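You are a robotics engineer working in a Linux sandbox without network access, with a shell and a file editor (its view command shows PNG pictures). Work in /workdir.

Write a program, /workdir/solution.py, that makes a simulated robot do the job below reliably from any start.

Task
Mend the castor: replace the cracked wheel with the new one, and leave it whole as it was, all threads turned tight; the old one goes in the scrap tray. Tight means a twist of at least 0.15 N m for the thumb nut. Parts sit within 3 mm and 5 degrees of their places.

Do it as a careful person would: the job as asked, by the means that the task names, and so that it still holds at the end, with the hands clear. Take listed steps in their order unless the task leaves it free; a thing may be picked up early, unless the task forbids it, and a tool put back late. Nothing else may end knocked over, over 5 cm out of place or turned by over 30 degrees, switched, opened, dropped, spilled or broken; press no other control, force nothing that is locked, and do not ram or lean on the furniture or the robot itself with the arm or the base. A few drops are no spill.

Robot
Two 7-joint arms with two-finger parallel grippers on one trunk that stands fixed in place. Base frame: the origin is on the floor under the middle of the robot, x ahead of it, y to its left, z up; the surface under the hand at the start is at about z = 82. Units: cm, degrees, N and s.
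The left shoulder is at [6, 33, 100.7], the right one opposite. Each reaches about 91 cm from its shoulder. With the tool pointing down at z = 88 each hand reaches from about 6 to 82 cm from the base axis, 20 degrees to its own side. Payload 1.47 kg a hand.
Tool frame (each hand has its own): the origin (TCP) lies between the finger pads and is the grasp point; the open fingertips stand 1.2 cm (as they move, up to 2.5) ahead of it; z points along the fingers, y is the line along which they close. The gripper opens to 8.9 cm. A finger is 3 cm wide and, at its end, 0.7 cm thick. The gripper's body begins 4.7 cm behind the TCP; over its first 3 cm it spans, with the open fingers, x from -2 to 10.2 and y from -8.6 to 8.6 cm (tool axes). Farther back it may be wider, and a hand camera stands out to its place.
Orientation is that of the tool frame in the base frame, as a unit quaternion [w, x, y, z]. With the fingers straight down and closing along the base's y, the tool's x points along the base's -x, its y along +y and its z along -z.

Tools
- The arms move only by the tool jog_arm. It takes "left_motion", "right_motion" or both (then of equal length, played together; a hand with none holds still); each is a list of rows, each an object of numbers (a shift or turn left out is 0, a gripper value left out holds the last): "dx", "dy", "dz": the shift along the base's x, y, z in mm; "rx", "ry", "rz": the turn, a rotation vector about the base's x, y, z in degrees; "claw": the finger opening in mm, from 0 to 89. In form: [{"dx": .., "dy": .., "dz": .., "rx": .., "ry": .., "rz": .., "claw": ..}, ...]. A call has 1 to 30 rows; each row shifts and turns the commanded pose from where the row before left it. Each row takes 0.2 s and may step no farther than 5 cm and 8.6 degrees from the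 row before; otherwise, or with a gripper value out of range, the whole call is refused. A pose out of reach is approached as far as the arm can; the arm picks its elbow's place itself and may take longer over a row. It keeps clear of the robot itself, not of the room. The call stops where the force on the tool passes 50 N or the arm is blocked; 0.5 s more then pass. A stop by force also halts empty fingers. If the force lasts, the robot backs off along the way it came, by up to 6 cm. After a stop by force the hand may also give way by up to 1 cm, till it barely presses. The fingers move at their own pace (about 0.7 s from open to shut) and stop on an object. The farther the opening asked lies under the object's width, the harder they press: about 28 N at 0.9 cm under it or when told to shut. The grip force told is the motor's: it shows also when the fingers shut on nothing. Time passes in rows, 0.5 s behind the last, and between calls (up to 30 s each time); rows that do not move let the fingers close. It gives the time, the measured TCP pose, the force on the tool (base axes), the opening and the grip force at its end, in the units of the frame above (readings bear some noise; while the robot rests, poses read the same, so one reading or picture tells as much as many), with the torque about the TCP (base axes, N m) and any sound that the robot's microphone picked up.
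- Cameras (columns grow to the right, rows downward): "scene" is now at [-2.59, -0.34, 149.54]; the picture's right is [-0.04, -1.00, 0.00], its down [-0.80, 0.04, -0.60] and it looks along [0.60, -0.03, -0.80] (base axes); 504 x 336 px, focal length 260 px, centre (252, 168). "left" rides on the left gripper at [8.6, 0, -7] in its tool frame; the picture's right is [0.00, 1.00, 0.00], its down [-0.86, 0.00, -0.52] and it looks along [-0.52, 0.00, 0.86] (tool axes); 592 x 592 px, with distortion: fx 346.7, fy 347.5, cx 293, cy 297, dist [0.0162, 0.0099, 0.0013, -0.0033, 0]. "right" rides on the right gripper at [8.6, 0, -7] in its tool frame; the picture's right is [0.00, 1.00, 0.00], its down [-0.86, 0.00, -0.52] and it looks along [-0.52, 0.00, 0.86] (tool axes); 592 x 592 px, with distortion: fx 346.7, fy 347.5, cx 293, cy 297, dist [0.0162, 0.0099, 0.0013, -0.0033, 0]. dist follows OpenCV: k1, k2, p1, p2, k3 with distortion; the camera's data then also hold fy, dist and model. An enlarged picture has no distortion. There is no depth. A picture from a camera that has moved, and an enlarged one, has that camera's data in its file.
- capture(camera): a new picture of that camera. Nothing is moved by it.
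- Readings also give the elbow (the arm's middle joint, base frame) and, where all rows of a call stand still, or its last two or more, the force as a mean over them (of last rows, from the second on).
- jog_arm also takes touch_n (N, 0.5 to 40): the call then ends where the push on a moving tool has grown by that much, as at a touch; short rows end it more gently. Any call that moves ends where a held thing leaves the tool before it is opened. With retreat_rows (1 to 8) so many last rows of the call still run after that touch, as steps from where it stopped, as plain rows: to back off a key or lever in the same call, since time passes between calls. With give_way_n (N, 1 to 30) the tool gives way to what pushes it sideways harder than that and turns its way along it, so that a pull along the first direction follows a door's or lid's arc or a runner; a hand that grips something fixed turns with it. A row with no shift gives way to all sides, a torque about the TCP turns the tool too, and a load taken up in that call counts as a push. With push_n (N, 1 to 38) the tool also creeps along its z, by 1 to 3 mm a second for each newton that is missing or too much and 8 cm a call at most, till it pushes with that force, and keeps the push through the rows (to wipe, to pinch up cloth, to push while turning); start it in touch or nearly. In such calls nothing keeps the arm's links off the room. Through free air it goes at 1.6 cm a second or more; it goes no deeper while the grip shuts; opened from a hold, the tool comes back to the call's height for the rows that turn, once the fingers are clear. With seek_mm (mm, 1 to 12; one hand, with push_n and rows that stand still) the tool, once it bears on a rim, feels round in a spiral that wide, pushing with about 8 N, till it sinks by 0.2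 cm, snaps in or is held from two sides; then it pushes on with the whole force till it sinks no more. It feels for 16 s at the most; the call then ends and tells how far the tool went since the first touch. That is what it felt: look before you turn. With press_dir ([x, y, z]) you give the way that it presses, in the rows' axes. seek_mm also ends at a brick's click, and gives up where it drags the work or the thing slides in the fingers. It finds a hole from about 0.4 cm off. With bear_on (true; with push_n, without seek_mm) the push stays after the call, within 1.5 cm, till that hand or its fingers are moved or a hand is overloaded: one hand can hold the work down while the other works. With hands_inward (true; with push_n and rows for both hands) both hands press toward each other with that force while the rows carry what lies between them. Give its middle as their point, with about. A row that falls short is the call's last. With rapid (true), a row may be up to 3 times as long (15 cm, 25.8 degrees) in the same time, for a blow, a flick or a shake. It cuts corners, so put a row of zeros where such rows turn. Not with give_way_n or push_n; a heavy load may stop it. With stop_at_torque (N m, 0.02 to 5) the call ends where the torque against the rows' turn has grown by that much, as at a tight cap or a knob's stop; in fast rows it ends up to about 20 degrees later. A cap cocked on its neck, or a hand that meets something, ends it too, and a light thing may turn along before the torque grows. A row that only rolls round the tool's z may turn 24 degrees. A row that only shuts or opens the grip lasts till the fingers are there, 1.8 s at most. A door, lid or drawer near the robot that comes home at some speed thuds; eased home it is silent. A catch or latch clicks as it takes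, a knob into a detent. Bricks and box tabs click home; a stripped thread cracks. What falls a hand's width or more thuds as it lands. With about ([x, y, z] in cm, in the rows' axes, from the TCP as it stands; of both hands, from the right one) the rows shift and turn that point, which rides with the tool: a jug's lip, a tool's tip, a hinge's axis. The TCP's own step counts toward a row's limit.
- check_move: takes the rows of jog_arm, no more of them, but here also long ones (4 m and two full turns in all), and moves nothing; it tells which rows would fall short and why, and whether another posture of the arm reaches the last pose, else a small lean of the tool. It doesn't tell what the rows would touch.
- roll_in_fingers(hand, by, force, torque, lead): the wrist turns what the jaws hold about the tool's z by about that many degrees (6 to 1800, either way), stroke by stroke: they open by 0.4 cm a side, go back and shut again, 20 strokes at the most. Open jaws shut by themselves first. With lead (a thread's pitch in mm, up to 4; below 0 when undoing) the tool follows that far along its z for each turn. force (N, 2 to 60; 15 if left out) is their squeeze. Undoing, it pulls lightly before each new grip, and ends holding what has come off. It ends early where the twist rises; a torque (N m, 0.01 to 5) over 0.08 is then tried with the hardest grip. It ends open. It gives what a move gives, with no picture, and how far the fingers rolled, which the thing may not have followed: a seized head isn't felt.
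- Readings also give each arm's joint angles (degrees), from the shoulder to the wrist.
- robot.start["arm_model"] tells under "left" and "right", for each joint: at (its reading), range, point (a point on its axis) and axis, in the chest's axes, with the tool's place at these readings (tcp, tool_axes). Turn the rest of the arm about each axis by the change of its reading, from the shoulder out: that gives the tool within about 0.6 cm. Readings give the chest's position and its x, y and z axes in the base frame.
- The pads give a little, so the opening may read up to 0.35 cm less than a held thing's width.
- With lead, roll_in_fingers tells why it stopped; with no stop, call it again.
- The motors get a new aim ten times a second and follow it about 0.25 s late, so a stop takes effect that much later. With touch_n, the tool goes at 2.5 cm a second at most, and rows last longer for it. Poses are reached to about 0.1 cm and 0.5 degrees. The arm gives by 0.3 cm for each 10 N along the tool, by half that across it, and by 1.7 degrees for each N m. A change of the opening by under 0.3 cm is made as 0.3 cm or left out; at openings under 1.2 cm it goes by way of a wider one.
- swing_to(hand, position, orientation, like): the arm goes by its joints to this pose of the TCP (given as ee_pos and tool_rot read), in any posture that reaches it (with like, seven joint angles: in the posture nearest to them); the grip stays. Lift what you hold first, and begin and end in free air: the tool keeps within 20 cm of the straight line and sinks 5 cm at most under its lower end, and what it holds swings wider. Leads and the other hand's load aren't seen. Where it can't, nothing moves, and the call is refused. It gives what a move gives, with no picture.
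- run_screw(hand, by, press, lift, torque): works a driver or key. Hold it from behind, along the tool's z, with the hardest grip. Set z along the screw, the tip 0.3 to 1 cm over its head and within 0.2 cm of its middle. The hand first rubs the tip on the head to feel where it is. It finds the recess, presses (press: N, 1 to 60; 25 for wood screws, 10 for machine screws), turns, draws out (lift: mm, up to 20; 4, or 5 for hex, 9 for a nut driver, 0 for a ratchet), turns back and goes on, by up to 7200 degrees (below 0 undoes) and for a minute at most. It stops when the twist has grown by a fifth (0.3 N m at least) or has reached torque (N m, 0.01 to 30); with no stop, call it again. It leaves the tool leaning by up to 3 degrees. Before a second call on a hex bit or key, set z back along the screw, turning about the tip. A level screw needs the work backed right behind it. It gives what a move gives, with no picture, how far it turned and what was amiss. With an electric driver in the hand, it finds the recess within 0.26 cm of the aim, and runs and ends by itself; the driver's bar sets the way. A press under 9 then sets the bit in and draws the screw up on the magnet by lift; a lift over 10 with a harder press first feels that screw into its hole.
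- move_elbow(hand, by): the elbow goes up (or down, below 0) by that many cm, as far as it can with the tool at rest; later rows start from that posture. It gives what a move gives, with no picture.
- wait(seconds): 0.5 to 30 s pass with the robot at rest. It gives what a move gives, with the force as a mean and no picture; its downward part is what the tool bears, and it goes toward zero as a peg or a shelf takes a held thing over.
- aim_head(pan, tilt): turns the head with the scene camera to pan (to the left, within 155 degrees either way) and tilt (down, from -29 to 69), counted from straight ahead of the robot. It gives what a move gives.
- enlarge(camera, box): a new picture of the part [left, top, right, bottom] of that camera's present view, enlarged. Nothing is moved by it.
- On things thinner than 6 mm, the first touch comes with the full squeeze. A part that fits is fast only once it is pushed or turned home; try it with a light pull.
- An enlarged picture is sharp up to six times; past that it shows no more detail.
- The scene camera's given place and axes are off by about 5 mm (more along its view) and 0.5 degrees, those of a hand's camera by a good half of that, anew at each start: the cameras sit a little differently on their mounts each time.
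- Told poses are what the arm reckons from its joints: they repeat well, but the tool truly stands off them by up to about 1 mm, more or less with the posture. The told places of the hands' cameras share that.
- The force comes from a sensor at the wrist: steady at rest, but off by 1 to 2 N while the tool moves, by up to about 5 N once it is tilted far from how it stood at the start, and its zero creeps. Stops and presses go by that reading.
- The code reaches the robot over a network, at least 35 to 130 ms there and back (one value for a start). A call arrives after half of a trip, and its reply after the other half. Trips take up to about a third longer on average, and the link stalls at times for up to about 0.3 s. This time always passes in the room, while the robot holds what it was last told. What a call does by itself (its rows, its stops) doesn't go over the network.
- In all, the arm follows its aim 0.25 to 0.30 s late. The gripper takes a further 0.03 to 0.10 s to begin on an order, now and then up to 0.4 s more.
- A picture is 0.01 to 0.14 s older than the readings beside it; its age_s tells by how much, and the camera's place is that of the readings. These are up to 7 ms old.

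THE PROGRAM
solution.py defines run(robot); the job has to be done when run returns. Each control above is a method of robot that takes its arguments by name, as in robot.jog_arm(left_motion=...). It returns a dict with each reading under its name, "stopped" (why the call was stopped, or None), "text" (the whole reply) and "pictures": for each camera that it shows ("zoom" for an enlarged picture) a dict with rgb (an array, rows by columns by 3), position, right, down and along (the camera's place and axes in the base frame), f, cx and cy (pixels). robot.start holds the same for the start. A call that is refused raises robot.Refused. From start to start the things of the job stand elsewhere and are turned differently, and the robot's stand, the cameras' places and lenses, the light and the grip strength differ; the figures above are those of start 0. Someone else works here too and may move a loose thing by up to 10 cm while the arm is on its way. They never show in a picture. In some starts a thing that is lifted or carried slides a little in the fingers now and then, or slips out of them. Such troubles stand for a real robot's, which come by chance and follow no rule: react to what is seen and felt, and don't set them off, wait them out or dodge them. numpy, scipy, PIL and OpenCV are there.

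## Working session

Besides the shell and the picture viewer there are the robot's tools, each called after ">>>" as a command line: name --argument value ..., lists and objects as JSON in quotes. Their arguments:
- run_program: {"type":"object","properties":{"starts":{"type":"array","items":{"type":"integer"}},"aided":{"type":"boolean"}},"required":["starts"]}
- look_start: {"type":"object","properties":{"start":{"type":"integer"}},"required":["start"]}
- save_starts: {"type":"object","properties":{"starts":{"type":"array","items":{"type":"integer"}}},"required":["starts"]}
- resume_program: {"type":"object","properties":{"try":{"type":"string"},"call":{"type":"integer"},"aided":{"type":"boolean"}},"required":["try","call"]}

Start 0 reads:
time: 0.0
left_ee_pos: [36.59, 14.15, 112.67]
left_tool_rot: [0.002, 0.0, 1.0, 0.0]
left_ft_force: [-0.1, 0.1, -0.2]
left_ft_torque: [-0.01, -0.01, 0.0]
left_grip_width: 8.88
left_grip_force: 0.0
left_joint angles: [69.5, -25.7, -27.9, 112.0, -11.9, 90.9, -136.3]
left_elbow: [5.31, 41.77, 129.1]
right_ee_pos: [36.14, -15.12, 111.23]
right_tool_rot: [0.0, 0.0, 1.0, 0.001]
right_ft_force: [0.0, 0.0, 0.0]
right_ft_torque: [0.0, 0.0, 0.0]
right_grip_width: 8.88
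right_grip_force: 0.1
right_joint angles: [57.2, -26.0, -19.8, 116.3, -8.5, 88.3, -140.4]
right_elbow: [2.99, -41.01, 129.21]
chest position: [-0.01, 0.01, 100.72]
chest axes: [[1.0, 0.0004, 0.0], [-0.0004, 1.0, 0.0], [0.0, 0.0, 1.0]]
head pan, tilt: [-2.6, 53.0]
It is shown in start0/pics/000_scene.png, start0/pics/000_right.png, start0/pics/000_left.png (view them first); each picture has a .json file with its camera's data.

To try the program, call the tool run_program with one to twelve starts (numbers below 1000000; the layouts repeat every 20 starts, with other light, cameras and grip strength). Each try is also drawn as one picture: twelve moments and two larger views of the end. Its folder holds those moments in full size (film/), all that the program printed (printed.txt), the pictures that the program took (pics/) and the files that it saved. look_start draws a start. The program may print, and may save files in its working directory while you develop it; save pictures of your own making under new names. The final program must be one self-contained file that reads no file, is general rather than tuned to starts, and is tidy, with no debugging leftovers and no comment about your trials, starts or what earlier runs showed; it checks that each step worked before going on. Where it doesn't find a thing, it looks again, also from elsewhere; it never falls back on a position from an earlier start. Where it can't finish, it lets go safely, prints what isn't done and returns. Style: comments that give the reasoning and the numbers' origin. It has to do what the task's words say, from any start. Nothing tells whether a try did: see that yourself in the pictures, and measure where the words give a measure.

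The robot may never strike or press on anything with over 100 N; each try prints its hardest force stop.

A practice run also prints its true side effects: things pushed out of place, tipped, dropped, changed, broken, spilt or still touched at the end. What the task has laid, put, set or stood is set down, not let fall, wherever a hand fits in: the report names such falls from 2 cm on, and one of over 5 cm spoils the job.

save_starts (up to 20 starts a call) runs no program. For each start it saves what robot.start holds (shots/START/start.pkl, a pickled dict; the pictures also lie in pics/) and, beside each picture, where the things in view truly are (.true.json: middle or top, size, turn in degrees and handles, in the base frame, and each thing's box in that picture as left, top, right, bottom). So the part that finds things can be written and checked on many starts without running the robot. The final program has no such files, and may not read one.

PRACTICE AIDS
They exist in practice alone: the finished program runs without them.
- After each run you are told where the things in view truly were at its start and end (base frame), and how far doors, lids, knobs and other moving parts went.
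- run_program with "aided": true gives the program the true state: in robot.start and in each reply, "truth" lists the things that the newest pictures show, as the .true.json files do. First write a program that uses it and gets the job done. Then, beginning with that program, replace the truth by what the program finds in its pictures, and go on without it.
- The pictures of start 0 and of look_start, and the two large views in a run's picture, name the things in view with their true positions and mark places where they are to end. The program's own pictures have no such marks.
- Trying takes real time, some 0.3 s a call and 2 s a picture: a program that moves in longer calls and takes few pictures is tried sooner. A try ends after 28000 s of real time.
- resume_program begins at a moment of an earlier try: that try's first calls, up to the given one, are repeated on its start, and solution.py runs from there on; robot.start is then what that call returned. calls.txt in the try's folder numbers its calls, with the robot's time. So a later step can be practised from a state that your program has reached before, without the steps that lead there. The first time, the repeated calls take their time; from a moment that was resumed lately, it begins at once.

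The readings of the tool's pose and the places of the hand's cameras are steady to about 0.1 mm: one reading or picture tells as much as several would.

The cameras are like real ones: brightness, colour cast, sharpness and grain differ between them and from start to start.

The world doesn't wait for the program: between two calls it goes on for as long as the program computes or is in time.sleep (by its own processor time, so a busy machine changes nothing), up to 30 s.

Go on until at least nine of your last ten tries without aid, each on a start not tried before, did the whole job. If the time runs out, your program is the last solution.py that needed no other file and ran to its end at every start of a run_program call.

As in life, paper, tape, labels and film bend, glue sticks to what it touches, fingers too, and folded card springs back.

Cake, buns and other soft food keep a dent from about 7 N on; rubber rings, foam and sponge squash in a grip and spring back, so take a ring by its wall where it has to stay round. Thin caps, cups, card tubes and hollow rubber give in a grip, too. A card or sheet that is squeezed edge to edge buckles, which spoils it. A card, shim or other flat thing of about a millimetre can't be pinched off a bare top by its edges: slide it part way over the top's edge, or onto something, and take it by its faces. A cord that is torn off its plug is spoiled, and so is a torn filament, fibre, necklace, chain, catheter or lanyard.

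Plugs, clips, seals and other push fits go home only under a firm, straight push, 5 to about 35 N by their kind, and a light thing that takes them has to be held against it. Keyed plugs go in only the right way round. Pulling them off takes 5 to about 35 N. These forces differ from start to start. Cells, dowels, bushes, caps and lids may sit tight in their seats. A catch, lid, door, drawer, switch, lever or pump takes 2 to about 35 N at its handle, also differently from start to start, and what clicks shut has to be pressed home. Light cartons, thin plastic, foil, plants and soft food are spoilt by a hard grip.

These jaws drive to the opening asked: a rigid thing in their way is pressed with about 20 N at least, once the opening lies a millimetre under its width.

```bash
cd /workdir; ls -laR . | head -50; cat start0/pics/*.json; nproc; python3 -c "import cv2,scipy,numpy;print(cv2.__version__,scipy.__version__,numpy.__version__)"
```

```text
.:
total 16
drwxr-xr-x  4 agent agent 4096 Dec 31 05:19 .
drwxr-xr-x 22 root  root  4096 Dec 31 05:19 ..
drwxr-xr-x  2 agent agent 4096 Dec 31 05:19 pics
drwxr-xr-x  3 agent agent 4096 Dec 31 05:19 start0

./pics:
total 8
drwxr-xr-x 2 agent agent 4096 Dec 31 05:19 .
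drwxr-xr-x 4 agent agent 4096 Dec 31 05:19 ..

./start0:
total 12
drwxr-xr-x 3 agent agent 4096 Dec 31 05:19 .
drwxr-xr-x 4 agent agent 4096 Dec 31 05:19 ..
drwxr-xr-x 2 agent agent 4096 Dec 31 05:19 pics

./start0/pics:
total 1204
drwxr-xr-x 2 agent agent   4096 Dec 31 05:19 .
drwxr-xr-x 3 agent agent   4096 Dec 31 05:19 ..
-rw-r--r-- 1 agent agent    273 Jan  1  1970 000_left.json
-rw-r--r-- 1 agent agent 501473 Jan  1  1970 000_left.png
-rw-r--r-- 1 agent agent    272 Jan  1  1970 000_right.json
-rw-r--r-- 1 agent agent 426205 Jan  1  1970 000_right.png
-rw-r--r-- 1 agent agent    194 Jan  1  1970 000_scene.json
-rw-r--r-- 1 agent agent 278043 Jan  1  1970 000_scene.png
{"position": [27.97, 14.13, 119.65], "right": [0.0006, 1.0, -0.0002], "down": [0.8537, -0.0005, 0.5207], "along": [0.5207, -0.0004, -0.8537], "f": 346.7, "cx": 293.0, "cy": 297.0, "fy": 347.5, "dist": [0.0162, 0.0099, 0.0013, -0.0033, 0], "model": "radial", "age_s": 0.018}{"position": [27.51, -15.06, 118.31], "right": [0.0009, 1.0, 0.0007], "down": [0.8556, -0.0012, 0.5177], "along": [0.5177, 0.0003, -0.8556], "f": 346.7, "cx": 293.0, "cy": 297.0, "fy": 347.5, "dist": [0.0162, 0.0099, 0.0013, -0.0033, 0], "model": "radial", "age_s": 0.023}{"position": [-2.59, -0.34, 149.54], "right": [-0.0443, -0.999, 0.0], "down": [-0.798, 0.0354, -0.6016], "along": [0.601, -0.0266, -0.7988], "f": 260.0, "cx": 252.0, "cy": 168.0, "age_s": 0.048}2
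4.12.0 1.16.1 2.3.5
```

View /workdir/start0/pics/000_scene.png

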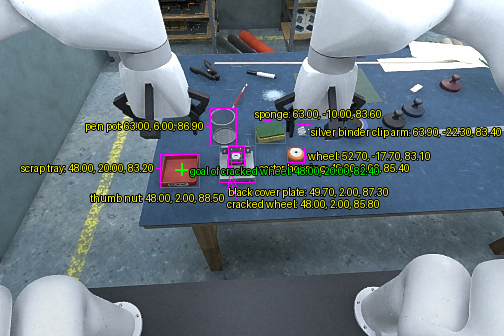

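View /workdir/start0/pics/000_right.png

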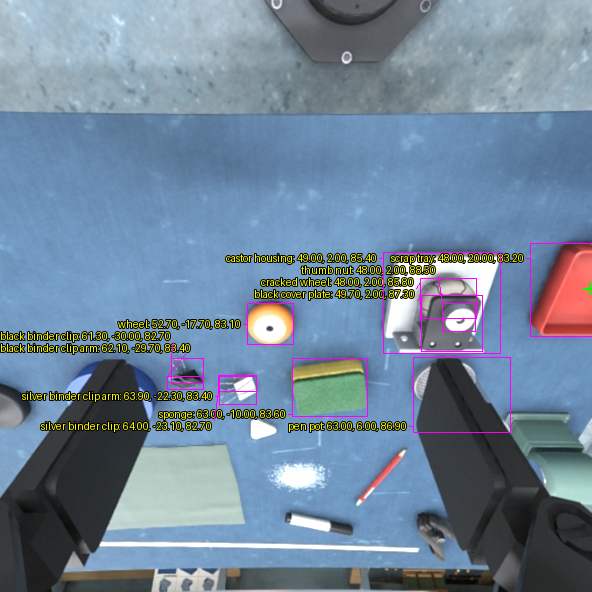

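View /workdir/start0/pics/000_left.png

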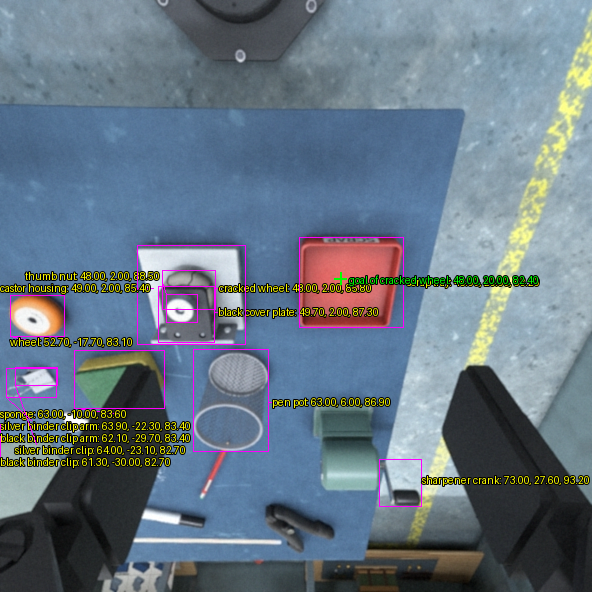

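>>> save_starts --starts '[0,1,2,3,4,5,6,7,8,9,10,11,12,13,14,15,16,17,18,19]'

```text
shots/0: start.pkl, pics/000_scene.true.json, pics/000_right.true.json, pics/000_left.true.json
shots/1: start.pkl, pics/000_scene.true.json, pics/000_right.true.json, pics/000_left.true.json
shots/2: start.pkl, pics/000_scene.true.json, pics/000_right.true.json, pics/000_left.true.json
shots/3: start.pkl, pics/000_scene.true.json, pics/000_right.true.json, pics/000_left.true.json
shots/4: start.pkl, pics/000_scene.true.json, pics/000_right.true.json, pics/000_left.true.json
shots/5: start.pkl, pics/000_scene.true.json, pics/000_right.true.json, pics/000_left.true.json
shots/6: start.pkl, pics/000_scene.true.json, pics/000_right.true.json, pics/000_left.true.json
shots/7: start.pkl, pics/000_scene.true.json, pics/000_right.true.json, pics/000_left.true.json
shots/8: start.pkl, pics/000_scene.true.json, pics/000_right.true.json, pics/000_left.true.json
shots/9: start.pkl, pics/000_scene.true.json, pics/000_right.true.json, pics/000_left.true.json
shots/10: start.pkl, pics/000_scene.true.json, pics/000_right.true.json, pics/000_left.true.json
shots/11: start.pkl, pics/000_scene.true.json, pics/000_right.true.json, pics/000_left.true.json
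shots/12: start.pkl, pics/000_scene.true.json, pics/000_right.true.json, pics/000_left.true.json
shots/13: start.pkl, pics/000_scene.true.json, pics/000_right.true.json, pics/000_left.true.json
shots/14: start.pkl, pics/000_scene.true.json, pics/000_right.true.json, pics/000_left.true.json
shots/15: start.pkl, pics/000_scene.true.json, pics/000_right.true.json, pics/000_left.true.json
shots/16: start.pkl, pics/000_scene.true.json, pics/000_right.true.json, pics/000_left.true.json
shots/17: start.pkl, pics/000_scene.true.json, pics/000_right.true.json, pics/000_left.true.json
shots/18: start.pkl, pics/000_scene.true.json, pics/000_right.true.json, pics/000_left.true.json
shots/19: start.pkl, pics/000_scene.true.json, pics/000_right.true.json, pics/000_left.true.json
```

```bash
cd /workdir; ls -R shots/0; cat shots/0/pics/000_scene.true.json; echo; python3 -c "
import pickle
d=pickle.load(open('shots/0/start.pkl','rb'))
for k,v in d.items():
    if k=='pictures':
        for c,p in v.items(): print(c,{a:(b if a!='rgb' else b.shape) for a,b in p.items()})
    else: print(k,v)
"
```

```text
shots/0:
pics
start.pkl

shots/0/pics:
000_left.json
000_left.png
000_left.true.json
000_right.json
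000_right.png
000_right.true.json
000_scene.json
000_scene.png
000_scene.true.json
{"time_s": 0.0, "things": [{"name": "wheel", "centre": [52.7, -17.7, 83.1], "size": [5.6, 5.3, 2.2], "yaw": -7.0, "tilt": 0, "foot_top_z": [82.0, 84.2], "box": [287, 147, 304, 162]}, {"name": "black cover plate", "centre": [49.7, 2.0, 87.3], "size": [5.0, 6.9, 0.8], "yaw": -90.0, "tilt": 0, "foot_top_z": [86.9, 87.7], "box": [228, 146, 244, 165]}, {"name": "thumb nut", "centre": [48.0, 2.0, 88.5], "size": [2.8, 2.7, 1.5], "yaw": -90.0, "tilt": 0, "foot_top_z": [87.7, 89.2], "box": [231, 152, 241, 162]}, {"name": "cracked wheel", "centre": [48.0, 2.0, 85.8], "size": [5.6, 5.3, 2.2], "yaw": -90.0, "tilt": 0, "foot_top_z": [84.7, 86.9], "box": [227, 159, 245, 171]}, {"name": "scrap", "top": [48.0, 20.0, 82.4], "size": [10.4, 10.4], "yaw": -90.0}, {"name": "scrap tray", "centre": [48.0, 20.0, 83.2], "size": [11.0, 11.0, 2.5], "yaw": -90.0, "tilt": 0, "foot_top_z": [82.0, 84.5], "box": [160, 154, 199, 187]}, {"name": "castor housing", "centre": [49.0, 2.0, 85.4], "size": [11.0, 11.0, 6.8], "yaw": -90.0, "tilt": 0, "foot_top_z": [82.0, 88.8], "box": [219, 145, 255, 182]}, {"name": "pen pot", "centre": [63.0, 6.0, 86.9], "size": [8.0, 8.0, 9.8], "yaw": 90.0, "tilt": 0, "foot_top_z": [82.0, 91.8], "box": [210, 108, 236, 145]}, {"name": "sponge", "centre": [63.0, -10.0, 83.6], "corners": [[59.3, -6.1, 82.3], [60.8, -14.9, 82.3], [66.7, -13.9, 82.3], [65.2, -5.1, 83.7]], "top_z": 85.2, "box": [255, 121, 285, 143]}, {"name": "silver binder clip arm", "centre": [63.9, -22.3, 83.4], "moves": "turns", "axis": [0.98, 0.17, 0.0], "pivot": [64.0, -22.7, 83.5], "now": -0.0, "shut_open": [0.0, 30.0], "box": [297, 124, 311, 135]}, {"name": "black binder clip arm", "centre": [62.1, -29.7, 83.4], "moves": "turns",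 "axis": [0.34, -0.94, 0.0], "pivot": [61.8, -29.9, 83.5], "now": -0.0, "shut_open": [0.0, 30.0]}, {"name": "silver binder clip", "centre": [64.0, -23.1, 82.7], "size": [3.2, 5.6, 1.6], "yaw": -170.0, "tilt": 0, "foot_top_z": [81.9, 83.5]}, {"name": "black binder clip", "centre": [61.3, -30.0, 82.7], "size": [3.2, 5.6, 1.6], "yaw": 110.0, "tilt": 0, "foot_top_z": [81.9, 83.5]}, {"name": "sharpener crank", "centre": [73.0, 27.6, 93.2], "handles": [[73.0, 28.4, 94.2]], "moves": "turns", "axis": [0.0, 1.0, 0.0], "pivot": [73.0, 26.0, 89.8], "now": 0.0, "shut_open": [0.0, 360.0]}]}
stopped None
text time: 0.0
left_ee_pos: [36.59, 14.15, 112.67]
left_tool_rot: [0.002, 0.0, 1.0, 0.0]
left_ft_force: [-0.1, 0.1, -0.2]
left_ft_torque: [-0.01, -0.01, 0.0]
left_grip_width: 8.88
left_grip_force: 0.0
left_joint angles: [69.5, -25.7, -27.9, 112.0, -11.9, 90.9, -136.3]
left_elbow: [5.31, 41.77, 129.1]
right_ee_pos: [36.14, -15.12, 111.23]
right_tool_rot: [0.0, 0.0, 1.0, 0.001]
right_ft_force: [0.0, 0.0, 0.0]
right_ft_torque: [0.0, 0.0, 0.0]
right_grip_width: 8.88
right_grip_force: 0.1
right_joint angles: [57.2, -26.0, -19.8, 116.3, -8.5, 88.3, -140.4]
right_elbow: [2.99, -41.01, 129.21]
chest position: [-0.01, 0.01, 100.72]
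chest axes: [[1.0, 0.0004, 0.0], [-0.0004, 1.0, 0.0], [0.0, 0.0, 1.0]]
head pan, tilt: [-2.6, 53.0]
time 0.0
left_ee_pos [36.59, 14.15, 112.67]
left_tool_rot [0.002, 0.0, 1.0, 0.0]
left_ft_force [-0.1, 0.1, -0.2]
left_ft_torque [-0.01, -0.01, 0.0]
left_grip_width 8.88
left_grip_force 0.0
left_joint angles [69.5, -25.7, -27.9, 112.0, -11.9, 90.9, -136.3]
left_elbow [5.31, 41.77, 129.1]
right_ee_pos [36.14, -15.12, 111.23]
right_tool_rot [0.0, 0.0, 1.0, 0.001]
right_ft_force [0.0, 0.0, 0.0]
right_ft_torque [0.0, 0.0, 0.0]
right_grip_width 8.88
right_grip_force 0.1
right_joint angles [57.2, -26.0, -19.8, 116.3, -8.5, 88.3, -140.4]
right_elbow [2.99, -41.01, 129.21]
chest position [-0.01, 0.01, 100.72]
chest axes [[1.0, 0.0004, 0.0], [-0.0004, 1.0, 0.0], [0.0, 0.0, 1.0]]
head pan, tilt [-2.6, 53.0]
scene {'position': array([ -2.59,  -0.34, 149.54]), 'right': array([-0.0443, -0.999 ,  0.    ]), 'down': array([-0.798 ,  0.0354, -0.6016]), 'along': array([ 0.601 , -0.0266, -0.7988]), 'f': 260.0, 'cx': 252.0, 'cy': 168.0, 'age_s': 0.048, 'rgb': (336, 504, 3)}
right {'position': array([ 27.51, -15.06, 118.31]), 'right': array([9.e-04, 1.e+00, 7.e-04]), 'down': array([ 0.8556, -0.0012,  0.5177]), 'along': array([ 5.177e-01,  3.000e-04, -8.556e-01]), 'f': 346.7, 'cx': 293.0, 'cy': 297.0, 'fy': 347.5, 'dist': array([ 0.0162,  0.0099,  0.0013, -0.0033,  0.    ]), 'model': 'radial', 'age_s': 0.023, 'rgb': (592, 592, 3)}
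left {'position': array([ 27.97,  14.13, 119.65]), 'right': array([ 6.e-04,  1.e+00, -2.e-04]), 'down': array([ 8.537e-01, -5.000e-04,  5.207e-01]), 'along': array([ 5.207e-01, -4.000e-04, -8.537e-01]), 'f': 346.7, 'cx': 293.0, 'cy': 297.0, 'fy': 347.5, 'dist': array([ 0.0162,  0.0099,  0.0013, -0.0033,  0.    ]), 'model': 'radial', 'age_s': 0.018, 'rgb': (592, 592, 3)}
arm_model {'left': {'at': [69.53, -25.7, -27.9, 111.97, -11.9, 90.92, -136.25], 'range': [[-175.0, 175.0], [-116.0, 118.0], [-175.0, 175.0], [-3.0, 181.0], [-175.0, 175.0], [-95.0, 178.0], [-175.0, 175.0]], 'point': [[6.0, 33.0, 0.0], [6.0, 33.0, 0.0], [1.56, 44.9, 26.4], [5.32, 41.85, 28.41], [31.02, 19.37, 36.62], [31.02, 19.37, 36.62], [36.54, 14.12, 26.94]], 'axis': [[0.0, 0.0, -1.0], [0.9369, 0.3496, 0.0], [0.1516, -0.4063, -0.9011], [0.6805, 0.7041, -0.203], [-0.7215, 0.6921, -0.0182], [0.6922, 0.7217, 0.0032], [-0.0038, -0.0008, 1.0]], 'slides': [False, False, False, False, False, False, False], 'tcp': [36.6, 14.13, 11.96], 'tool_axes': [[-1.0, 0.001, -0.0038], [0.001, 1.0, 0.0008], [0.0038, 0.0008, -1.0]]}, 'right': {'at': [57.24, -26.0, -19.81, 116.26, -8.51, 88.31, -140.4], 'range': [[-175.0, 175.0], [-116.0, 118.0], [-175.0, 175.0], [-3.0, 181.0], [-175.0, 175.0], [-95.0, 178.0], [-175.0, 175.0]], 'point': [[6.0, -33.0, 0.0], [6.0, -33.0, 0.0], [-0.95, -43.8, 26.33], [2.95, -41.03, 28.5], [30.25, -19.99, 35.21], [30.25, -19.99, 35.21], [36.12, -15.13, 25.52]], 'axis': [[0.0, 0.0, 1.0], [-0.8409, 0.5412, 0.0], [-0.2372, -0.3686, 0.8988], [-0.6263, 0.7653, 0.1485], [0.7709, 0.6363, -0.0278], [-0.6366, 0.7712, 0.0007], [0.0008, 0.0015, -1.0]], 'slides': [False, False, False, False, False, False, False], 'tcp': [36.13, -15.11, 10.54], 'tool_axes': [[-1.0, 0.0011, -0.0008], [0.0011, 1.0, 0.0015], [0.0008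, 0.0015, -1.0]]}}
```

```bash
cd /workdir; cat > truthtab.py <<'E'
import json,pickle,sys
for s in range(20):
    T={}
    for c in ('scene','left','right'):
        for t in json.load(open(f'shots/{s}/pics/000_{c}.true.json'))['things']: T.setdefault(t['name'],t)
    d=pickle.load(open(f'shots/{s}/start.pkl','rb'))
    print('==',s,d['left_ee_pos'],d['right_ee_pos'],d['chest position'],d['head pan, tilt'])
    o=[]
    for n,t in T.items():
        if any(k in n for k in ('wheel','cover','nut','scrap','castor','washer','spacer')):
            print('   ',n,t.get('centre',t.get('top')),t.get('size'),t.get('yaw'),t.get('foot_top_z'))
        else: o.append(f"{n}{t.get('centre')}")
    print('      ',', '.join(o))
E
python3 truthtab.py
python3 -c "
from PIL import Image
for k in range(2):
  M=Image.new('RGB',(504*3,336*4))
  for i in range(10):
    M.paste(Image.open(f'shots/{k*10+i}/pics/000_scene.png'),(504*(i%3),336*(i//3)))
  M.save(f'pics/m{k}.png')
"
```

```text
== 0 [36.59, 14.15, 112.67] [36.14, -15.12, 111.23] [-0.01, 0.01, 100.72] [-2.6, 53.0]
    wheel [52.7, -17.7, 83.1] [5.6, 5.3, 2.2] -7.0 [82.0, 84.2]
    black cover plate [49.7, 2.0, 87.3] [5.0, 6.9, 0.8] -90.0 [86.9, 87.7]
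    thumb nut [48.0, 2.0, 88.5] [2.8, 2.7, 1.5] -90.0 [87.7, 89.2]
    cracked wheel [48.0, 2.0, 85.8] [5.6, 5.3, 2.2] -90.0 [84.7, 86.9]
    scrap [48.0, 20.0, 82.4] [10.4, 10.4] -90.0 None
    scrap tray [48.0, 20.0, 83.2] [11.0, 11.0, 2.5] -90.0 [82.0, 84.5]
    castor housing [49.0, 2.0, 85.4] [11.0, 11.0, 6.8] -90.0 [82.0, 88.8]
       pen pot[63.0, 6.0, 86.9], sponge[63.0, -10.0, 83.6], silver binder clip arm[63.9, -22.3, 83.4], black binder clip arm[62.1, -29.7, 83.4], silver binder clip[64.0, -23.1, 82.7], black binder clip[61.3, -30.0, 82.7], sharpener crank[73.0, 27.6, 93.2]
== 1 [38.39, 25.73, 109.69] [37.38, -11.65, 112.84] [0.01, 0.01, 100.7] [7.8, 56.9]
    wheel [41.5, -6.3, 83.1] [5.6, 5.3, 2.2] 150.0 [82.0, 84.2]
    black cover plate [39.7, 7.0, 87.3] [5.0, 6.9, 0.8] -90.0 [86.9, 87.7]
    thumb nut [38.0, 7.0, 88.5] [2.8, 2.7, 1.5] -90.0 [87.7, 89.2]
    cracked wheel [38.0, 7.0, 85.8] [5.6, 5.3, 2.2] -90.0 [84.7, 86.9]
    scrap [38.0, 25.0, 82.4] [10.4, 10.4] -90.0 None
    scrap tray [38.0, 25.0, 83.2] [11.0, 11.0, 2.5] -90.0 [82.0, 84.5]
    castor housing [39.0, 7.0, 85.4] [11.0, 11.0, 6.8] -90.0 [82.0, 88.8]
       sharpener crank[63.0, 32.6, 93.2], pen pot[53.0, 11.0, 86.9], sponge[53.0, -5.0, 83.6], silver binder clip arm[53.9, -17.3, 83.4], silver binder clip[54.0, -18.2, 82.7], black binder clip arm[52.1, -24.7, 83.4], black binder clip[51.3, -25.0, 82.7], white marking chalk[62.8, -15.1, 82.3], masking tape[55.0, -35.0, 83.2]
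== 2 [38.2, 8.58, 109.35] [32.05, -22.48, 116.82] [0.02, -0.01, 100.69] [-11.8, 54.3]
    wheel [46.6, -28.0, 83.1] [5.6, 5.3, 2.2] -57.0 [82.0, 84.2]
    black cover plate [44.8, -13.0, 87.3] [5.0, 6.9, 0.8] -90.0 [86.9, 87.7]
    thumb nut [43.0, -13.0, 88.5] [2.8, 2.7, 1.5] -90.0 [87.7, 89.2]
    cracked wheel [43.0, -13.0, 85.8] [5.6, 5.3, 2.2] -90.0 [84.7, 86.9]
    scrap [43.0, 5.0, 82.4] [10.4, 10.4] -90.0 None
    scrap tray [43.0, 5.0, 83.2] [11.0, 11.0, 2.5] -90.0 [82.0, 84.5]
    castor housing [44.0, -13.0, 85.4] [11.0, 11.0, 6.8] -90.0 [82.0, 88.8]
       sharpener crank[68.0, 12.6, 93.2], pen pot[58.0, -9.0, 86.9], sponge[58.0, -25.0, 83.6]
== 3 [37.84, 9.95, 113.76] [37.01, -27.78, 111.09] [0.01, 0.0, 100.71] [1.8, 54.6]
    wheel [42.1, -21.3, 83.1] [5.6, 5.3, 2.2] -107.0 [82.0, 84.2]
    black cover plate [49.8, -8.0, 87.3] [5.0, 6.9, 0.8] -90.0 [86.9, 87.7]
    thumb nut [48.0, -8.0, 88.5] [2.8, 2.7, 1.5] -90.0 [87.7, 89.2]
    cracked wheel [48.0, -8.0, 85.8] [5.6, 5.3, 2.2] -90.0 [84.7, 86.9]
    scrap [48.0, 10.0, 82.4] [10.4, 10.4] -90.0 None
    scrap tray [48.0, 10.0, 83.2] [11.0, 11.0, 2.5] -90.0 [82.0, 84.5]
    castor housing [49.0, -8.0, 85.4] [11.0, 11.0, 6.8] -90.0 [82.0, 88.8]
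       sponge[63.0, -20.0, 83.6], silver binder clip arm[63.9, -32.3, 83.4], black binder clip arm[62.1, -39.7, 83.4], silver binder clip[64.0, -33.1, 82.7], black binder clip[61.3, -40.0, 82.7], pen pot[63.0, -4.0, 86.9], sharpener crank[73.0, 17.6, 93.2]
== 4 [37.39, 11.74, 110.58] [34.64, -18.2, 114.97] [0.0, 0.01, 100.72] [0.4, 49.1]
    wheel [57.9, -14.7, 83.1] [5.6, 5.3, 2.2] 29.0 [82.0, 84.2]
    black cover plate [54.7, -3.0, 87.3] [5.0, 6.9, 0.8] -90.0 [86.9, 87.7]
    thumb nut [53.0, -3.0, 88.5] [2.8, 2.7, 1.5] -90.0 [87.7, 89.2]
    cracked wheel [53.0, -3.0, 85.8] [5.6, 5.3, 2.2] -90.0 [84.7, 86.9]
    scrap [53.0, 15.0, 82.4] [10.4, 10.4] -90.0 None
    scrap tray [53.0, 15.0, 83.2] [11.0, 11.0, 2.5] -90.0 [82.0, 84.5]
    castor housing [54.0, -3.0, 85.4] [11.0, 11.0, 6.8] -90.0 [82.0, 88.8]
       pen pot[68.0, 1.0, 86.9]
== 5 [36.43, 14.38, 113.81] [33.95, -19.42, 116.52] [-0.0, 0.02, 100.71] [-1.9, 57.5]
    wheel [37.7, -17.3, 83.1] [5.6, 5.3, 2.2] -180.0 [82.0, 84.2]
    black cover plate [39.7, -3.0, 87.3] [5.0, 6.9, 0.8] -90.0 [86.9, 87.7]
    thumb nut [38.0, -3.0, 88.5] [2.8, 2.7, 1.5] -90.0 [87.7, 89.2]
    cracked wheel [38.0, -3.0, 85.8] [5.6, 5.3, 2.2] -90.0 [84.7, 86.9]
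    scrap [38.0, 15.0, 82.4] [10.4, 10.4] -90.0 None
    scrap tray [38.0, 15.0, 83.2] [11.0, 11.0, 2.5] -90.0 [82.0, 84.5]
    castor housing [39.0, -3.0, 85.4] [11.0, 11.0, 6.8] -90.0 [82.0, 88.8]
       sharpener crank[63.0, 22.6, 93.2], pen pot[53.0, 1.0, 86.9], sponge[53.0, -15.0, 83.6], silver binder clip arm[53.9, -27.3, 83.4], silver binder clip[54.0, -28.2, 82.7], black binder clip arm[52.1, -34.8, 83.4], black binder clip[51.3, -35.1, 82.7]
== 6 [35.84, 15.7, 117.11] [39.02, -24.81, 108.22] [0.02, 0.01, 100.7] [-2.5, 54.2]
    wheel [46.0, -22.5, 83.1] [5.6, 5.3, 2.2] 34.0 [82.0, 84.2]
    black cover plate [44.7, -3.0, 87.3] [5.0, 6.9, 0.8] -90.0 [86.9, 87.7]
    thumb nut [43.0, -3.0, 88.5] [2.8, 2.7, 1.5] -90.0 [87.7, 89.2]
    cracked wheel [43.0, -3.0, 85.8] [5.6, 5.3, 2.2] -90.0 [84.7, 86.9]
    scrap [43.0, 15.0, 82.4] [10.4, 10.4] -90.0 None
    castor housing [44.0, -3.0, 85.4] [11.0, 11.0, 6.8] -90.0 [82.0, 88.8]
    scrap tray [43.0, 15.0, 83.2] [11.0, 11.0, 2.5] -90.0 [82.0, 84.5]
       silver binder clip arm[58.9, -27.3, 83.4], black binder clip arm[57.1, -34.7, 83.4], sponge[58.0, -15.0, 83.6], silver binder clip[59.0, -28.2, 82.7], black binder clip[56.3, -35.0, 82.7], masking tape[60.0, -45.0, 83.2], white marking chalk[67.8, -25.1, 82.3], pen pot[58.0, 1.0, 86.9], sharpener crank[68.0, 22.6, 93.2]
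== 7 [35.4, 16.83, 113.5] [34.19, -19.05, 116.29] [-0.02, -0.01, 100.71] [-5.7, 53.0]
    wheel [51.6, -17.4, 83.1] [5.6, 5.3, 2.2] -25.0 [82.0, 84.2]
    black cover plate [49.7, -3.0, 87.3] [5.0, 6.9, 0.8] -90.0 [86.9, 87.7]
    thumb nut [48.0, -3.0, 88.5] [2.8, 2.7, 1.5] -90.0 [87.7, 89.2]
    cracked wheel [48.0, -3.0, 85.8] [5.6, 5.3, 2.2] -90.0 [84.7, 86.9]
    scrap [48.0, 15.0, 82.4] [10.4, 10.4] -90.0 None
    scrap tray [48.0, 15.0, 83.2] [11.0, 11.0, 2.5] -90.0 [82.0, 84.5]
    castor housing [49.0, -3.0, 85.4] [11.0, 11.0, 6.8] -90.0 [82.0, 88.8]
       pen pot[63.0, 1.0, 86.9], sharpener crank[73.0, 22.6, 93.2], sponge[63.0, -15.0, 83.6]
== 8 [40.94, 21.55, 109.93] [41.98, -19.46, 108.04] [0.01, 0.01, 100.71] [3.7, 48.8]
    wheel [57.4, -18.8, 83.1] [5.6, 5.3, 2.2] 165.0 [82.0, 84.2]
    black cover plate [54.7, 2.0, 87.3] [5.0, 6.9, 0.8] -90.0 [86.9, 87.7]
    thumb nut [53.0, 2.0, 88.5] [2.8, 2.7, 1.5] -90.0 [87.7, 89.2]
    cracked wheel [53.0, 2.0, 85.8] [5.6, 5.3, 2.2] -90.0 [84.7, 86.9]
    scrap [53.0, 20.0, 82.4] [10.4, 10.4] -90.0 None
    scrap tray [53.0, 20.0, 83.2] [11.0, 11.0, 2.5] -90.0 [82.0, 84.5]
    castor housing [54.0, 2.0, 85.4] [11.0, 11.0, 6.8] -90.0 [82.0, 88.8]
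       silver binder clip arm[68.9, -22.3, 83.4], black binder clip arm[67.1, -29.7, 83.4], sponge[68.0, -10.0, 83.6], black binder clip[66.3, -30.0, 82.7], silver binder clip[69.0, -23.1, 82.7], pen pot[68.0, 6.0, 86.9], sharpener crank[78.0, 27.6, 93.2], masking tape[70.0, -40.0, 83.2], white marking chalk[77.8, -20.1, 82.3]
== 9 [37.93, 9.97, 110.92] [35.62, -29.46, 110.12] [-0.0, -0.01, 100.69] [-13.4, 56.1]
    wheel [40.2, -31.2, 83.1] [5.6, 5.3, 2.2] -85.0 [82.0, 84.2]
    black cover plate [44.8, -8.0, 87.3] [5.0, 6.9, 0.8] -90.0 [86.9, 87.7]
    thumb nut [43.0, -8.0, 88.5] [2.8, 2.7, 1.5] -90.0 [87.7, 89.2]
    cracked wheel [43.0, -8.0, 85.8] [5.6, 5.3, 2.2] -90.0 [84.7, 86.9]
    scrap [43.0, 10.0, 82.4] [10.4, 10.4] -90.0 None
    scrap tray [43.0, 10.0, 83.2] [11.0, 11.0, 2.5] -90.0 [82.0, 84.5]
    castor housing [44.0, -8.0, 85.4] [11.0, 11.0, 6.8] -90.0 [82.0, 88.8]
       pen pot[58.0, -4.0, 86.9], silver binder clip arm[58.9, -32.3, 83.4], black binder clip arm[57.1, -39.7, 83.4], sharpener crank[68.0, 17.6, 93.2], sponge[58.0, -20.0, 83.6], silver binder clip[59.0, -33.2, 82.7], black binder clip[56.3, -40.0, 82.7], masking tape[60.0, -50.0, 83.2], white marking chalk[67.8, -30.1, 82.3]
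== 10 [35.9, 15.61, 109.38] [37.58, -11.03, 115.46] [0.01, 0.01, 100.69] [14.7, 57.6]
    wheel [41.3, -10.1, 83.1] [5.6, 5.3, 2.2] -27.0 [82.0, 84.2]
    black cover plate [39.7, 2.0, 87.3] [5.0, 6.9, 0.8] -90.0 [86.9, 87.7]
    thumb nut [38.0, 2.0, 88.5] [2.8, 2.7, 1.5] -90.0 [87.7, 89.2]
    cracked wheel [38.0, 2.0, 85.8] [5.6, 5.3, 2.2] -90.0 [84.7, 86.9]
    scrap [38.0, 20.0, 82.4] [10.4, 10.4] -90.0 None
    scrap tray [38.0, 20.0, 83.2] [11.0, 11.0, 2.5] -90.0 [82.0, 84.5]
    castor housing [39.0, 2.0, 85.4] [11.0, 11.0, 6.8] -90.0 [82.0, 88.8]
       pen pot[53.0, 6.0, 86.9], sharpener crank[63.0, 27.6, 93.2], sponge[53.0, -10.0, 83.6], silver binder clip arm[53.9, -22.3, 83.4], silver binder clip[54.0, -23.2, 82.7], black binder clip arm[52.1, -29.8, 83.4], black binder clip[51.3, -30.1, 82.7], white marking chalk[62.8, -20.1, 82.3]
== 11 [37.75, 10.46, 116.03] [36.02, -15.24, 117.35] [-0.0, -0.01, 100.71] [-9.6, 50.8]
    wheel [46.4, -29.5, 83.1] [5.6, 5.3, 2.2] 138.0 [82.0, 84.2]
    black cover plate [54.7, -3.0, 87.3] [5.0, 6.9, 0.8] -90.0 [86.9, 87.7]
    thumb nut [53.0, -3.0, 88.5] [2.8, 2.7, 1.5] -90.0 [87.7, 89.2]
    cracked wheel [53.0, -3.0, 85.8] [5.6, 5.3, 2.2] -90.0 [84.7, 86.9]
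    scrap [53.0, 15.0, 82.4] [10.4, 10.4] -90.0 None
    scrap tray [53.0, 15.0, 83.2] [11.0, 11.0, 2.5] -90.0 [82.0, 84.5]
    castor housing [54.0, -3.0, 85.4] [11.0, 11.0, 6.8] -90.0 [82.0, 88.8]
       pen pot[68.0, 1.0, 86.9]
== 12 [38.41, 7.61, 112.27] [33.15, -20.84, 112.62] [0.01, 0.01, 100.7] [-11.3, 57.2]
    wheel [37.9, -29.3, 83.1] [5.6, 5.3, 2.2] 47.0 [82.0, 84.2]
    black cover plate [39.7, -8.0, 87.3] [5.0, 6.9, 0.8] -90.0 [86.9, 87.7]
    thumb nut [38.0, -8.0, 88.5] [2.8, 2.7, 1.5] -90.0 [87.7, 89.2]
    cracked wheel [38.0, -8.0, 85.8] [5.6, 5.3, 2.2] -90.0 [84.7, 86.9]
    scrap [38.0, 10.0, 82.4] [10.4, 10.4] -90.0 None
    scrap tray [38.0, 10.0, 83.2] [11.0, 11.0, 2.5] -90.0 [82.0, 84.5]
    castor housing [39.0, -8.0, 85.4] [11.0, 11.0, 6.8] -90.0 [82.0, 88.8]
       pen pot[53.0, -4.0, 86.9], sharpener crank[63.0, 17.6, 93.2], sponge[53.0, -20.0, 83.6], silver binder clip arm[53.9, -32.3, 83.4], silver binder clip[54.0, -33.2, 82.7], black binder clip arm[52.1, -39.8, 83.4], black binder clip[51.3, -40.1, 82.7], white marking chalk[62.8, -30.1, 82.3]
== 13 [33.66, 20.0, 113.23] [37.54, -11.16, 117.29] [-0.01, -0.0, 100.73] [-0.3, 57.5]
    wheel [39.0, -12.0, 83.1] [5.6, 5.3, 2.2] -28.0 [82.0, 84.2]
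    black cover plate [39.7, 2.0, 87.3] [5.0, 6.9, 0.8] -90.0 [86.9, 87.7]
    thumb nut [38.0, 2.0, 88.5] [2.8, 2.7, 1.5] -90.0 [87.7, 89.2]
    cracked wheel [38.0, 2.0, 85.8] [5.6, 5.3, 2.2] -90.0 [84.7, 86.9]
    scrap [38.0, 20.0, 82.4] [10.4, 10.4] -90.0 None
    scrap tray [38.0, 20.0, 83.2] [11.0, 11.0, 2.5] -90.0 [82.0, 84.5]
    castor housing [39.0, 2.0, 85.4] [11.0, 11.0, 6.8] -90.0 [82.0, 88.8]
       pen pot[53.0, 6.0, 86.9], sharpener crank[63.0, 27.6, 93.2], sponge[53.0, -10.0, 83.6], silver binder clip arm[53.9, -22.3, 83.4], silver binder clip[54.0, -23.2, 82.7], black binder clip arm[52.1, -29.8, 83.4], black binder clip[51.3, -30.1, 82.7], white marking chalk[62.8, -20.1, 82.3]
== 14 [41.56, 20.4, 106.88] [38.01, -9.34, 108.12] [-0.02, 0.01, 100.71] [5.6, 56.1]
    wheel [38.7, -12.5, 83.1] [5.6, 5.3, 2.2] 138.0 [82.0, 84.2]
    black cover plate [44.7, 2.0, 87.3] [5.0, 6.9, 0.8] -90.0 [86.9, 87.7]
    thumb nut [43.0, 2.0, 88.5] [2.8, 2.7, 1.5] -90.0 [87.7, 89.2]
    cracked wheel [43.0, 2.0, 85.8] [5.6, 5.3, 2.2] -90.0 [84.7, 86.9]
    scrap [43.0, 20.0, 82.4] [10.4, 10.4] -90.0 None
    scrap tray [43.0, 20.0, 83.2] [11.0, 11.0, 2.5] -90.0 [82.0, 84.5]
    castor housing [44.0, 2.0, 85.4] [11.0, 11.0, 6.8] -90.0 [82.0, 88.8]
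       pen pot[58.0, 6.0, 86.9], sharpener crank[68.0, 27.6, 93.2], sponge[58.0, -10.0, 83.6], silver binder clip arm[58.9, -22.3, 83.4], silver binder clip[59.0, -23.2, 82.7], black binder clip arm[57.1, -29.7, 83.4], black binder clip[56.3, -30.0, 82.7], white marking chalk[67.8, -20.1, 82.3]
== 15 [41.57, 20.27, 106.82] [35.07, -17.45, 112.58] [-0.01, 0.01, 100.7] [2.4, 51.9]
    wheel [47.3, -16.2, 83.1] [5.6, 5.3, 2.2] -55.0 [82.0, 84.2]
    black cover plate [49.7, -3.0, 87.3] [5.0, 6.9, 0.8] -90.0 [86.9, 87.7]
    thumb nut [48.0, -3.0, 88.5] [2.8, 2.7, 1.5] -90.0 [87.7, 89.2]
    cracked wheel [48.0, -3.0, 85.8] [5.6, 5.3, 2.2] -90.0 [84.7, 86.9]
    scrap [48.0, 15.0, 82.4] [10.4, 10.4] -90.0 None
    scrap tray [48.0, 15.0, 83.2] [11.0, 11.0, 2.5] -90.0 [82.0, 84.5]
    castor housing [49.0, -3.0, 85.4] [11.0, 11.0, 6.8] -90.0 [82.0, 88.8]
       sharpener crank[73.0, 22.6, 93.2], pen pot[63.0, 1.0, 86.9], sponge[63.0, -15.0, 83.6], silver binder clip arm[63.9, -27.3, 83.4], silver binder clip[64.0, -28.2, 82.7], black binder clip arm[62.1, -34.8, 83.4], black binder clip[61.3, -35.1, 82.7]
== 16 [37.66, 26.86, 109.42] [37.81, -10.19, 114.75] [0.0, -0.0, 100.7] [9.4, 57.2]
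    wheel [36.3, -6.3, 83.1] [5.6, 5.3, 2.2] 145.0 [82.0, 84.2]
    black cover plate [39.7, 7.0, 87.3] [5.0, 6.9, 0.8] -90.0 [86.9, 87.7]
    thumb nut [38.0, 7.0, 88.5] [2.8, 2.7, 1.5] -90.0 [87.7, 89.2]
    cracked wheel [38.0, 7.0, 85.8] [5.6, 5.3, 2.2] -90.0 [84.7, 86.9]
    scrap [38.0, 25.0, 82.4] [10.4, 10.4] -90.0 None
    scrap tray [38.0, 25.0, 83.2] [11.0, 11.0, 2.5] -90.0 [82.0, 84.5]
    castor housing [39.0, 7.0, 85.4] [11.0, 11.0, 6.8] -90.0 [82.0, 88.8]
       sharpener crank[63.0, 32.6, 93.2], pen pot[53.0, 11.0, 86.9], sponge[53.0, -5.0, 83.6], silver binder clip arm[53.9, -17.3, 83.4], silver binder clip[54.0, -18.2, 82.7], black binder clip arm[52.1, -24.8, 83.4], black binder clip[51.3, -25.1, 82.7], white marking chalk[62.8, -15.1, 82.3], masking tape[55.0, -35.0, 83.2]
== 17 [35.2, 17.21, 115.13] [42.59, -18.1, 107.71] [-0.02, 0.01, 100.71] [8.1, 52.6]
    wheel [48.2, -9.9, 83.1] [5.6, 5.3, 2.2] -44.0 [82.0, 84.2]
    black cover plate [49.7, 2.0, 87.3] [5.0, 6.9, 0.8] -90.0 [86.9, 87.7]
    thumb nut [48.0, 2.0, 88.5] [2.8, 2.7, 1.5] -90.0 [87.7, 89.2]
    cracked wheel [48.0, 2.0, 85.8] [5.6, 5.3, 2.2] -90.0 [84.7, 86.9]
    scrap [48.0, 20.0, 82.4] [10.4, 10.4] -90.0 None
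    castor housing [49.0, 2.0, 85.4] [11.0, 11.0, 6.8] -90.0 [82.0, 88.8]
    scrap tray [48.0, 20.0, 83.2] [11.0, 11.0, 2.5] -90.0 [82.0, 84.5]
       silver binder clip arm[63.9, -22.3, 83.4], sponge[63.0, -10.0, 83.6], black binder clip arm[62.1, -29.8, 83.4], silver binder clip[64.0, -23.2, 82.7], black binder clip[61.3, -30.1, 82.7], pen pot[63.0, 6.0, 86.9], white marking chalk[72.8, -20.1, 82.3], masking tape[65.0, -40.0, 83.2], sharpener crank[73.0, 27.6, 93.2]
== 18 [35.23, 17.08, 112.98] [43.54, -15.71, 106.74] [0.0, 0.01, 100.7] [-2.7, 54.0]
    wheel [57.7, -13.6, 83.1] [5.6, 5.3, 2.2] 106.0 [82.0, 84.2]
    black cover plate [55.0, 1.2, 87.3] [5.0, 6.9, 0.8] -45.0 [86.9, 87.7]
    thumb nut [53.7, 0.0, 88.5] [2.8, 2.7, 1.5] -45.0 [87.7, 89.2]
    cracked wheel [53.7, 0.0, 85.8] [5.6, 5.3, 2.2] -45.0 [84.7, 86.9]
    scrap [41.0, 12.7, 82.4] [10.4, 10.4] -45.0 None
    castor housing [54.4, 0.7, 85.4] [11.0, 11.0, 6.8] -45.0 [82.0, 88.8]
    scrap tray [41.0, 12.7, 83.2] [11.0, 11.0, 2.5] -45.0 [82.0, 84.5]
       sharpener crank[53.3, 35.8, 93.2], pen pot[61.5, 13.4, 86.9], sponge[72.8, 2.1, 83.6]
== 19 [37.55, 10.94, 114.82] [31.22, -23.61, 114.84] [-0.01, -0.0, 100.7] [1.5, 59.7]
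    wheel [34.4, -21.4, 83.1] [5.6, 5.3, 2.2] -89.0 [82.0, 84.2]
    black cover plate [39.8, -8.0, 87.3] [5.0, 6.9, 0.8] -90.0 [86.9, 87.7]
    thumb nut [38.0, -8.0, 88.5] [2.8, 2.7, 1.5] -90.0 [87.7, 89.2]
    cracked wheel [38.0, -8.0, 85.8] [5.6, 5.3, 2.2] -90.0 [84.7, 86.9]
    scrap [38.0, 10.0, 82.4] [10.4, 10.4] -90.0 None
    scrap tray [38.0, 10.0, 83.2] [11.0, 11.0, 2.5] -90.0 [82.0, 84.5]
    castor housing [39.0, -8.0, 85.4] [11.0, 11.0, 6.8] -90.0 [82.0, 88.8]
       sharpener crank[63.0, 17.6, 93.2], pen pot[53.0, -4.0, 86.9], sponge[53.0, -20.0, 83.6], silver binder clip arm[53.9, -32.3, 83.4], silver binder clip[54.0, -33.2, 82.7], black binder clip arm[52.1, -39.7, 83.4], black binder clip[51.3, -40.0, 82.7]
```

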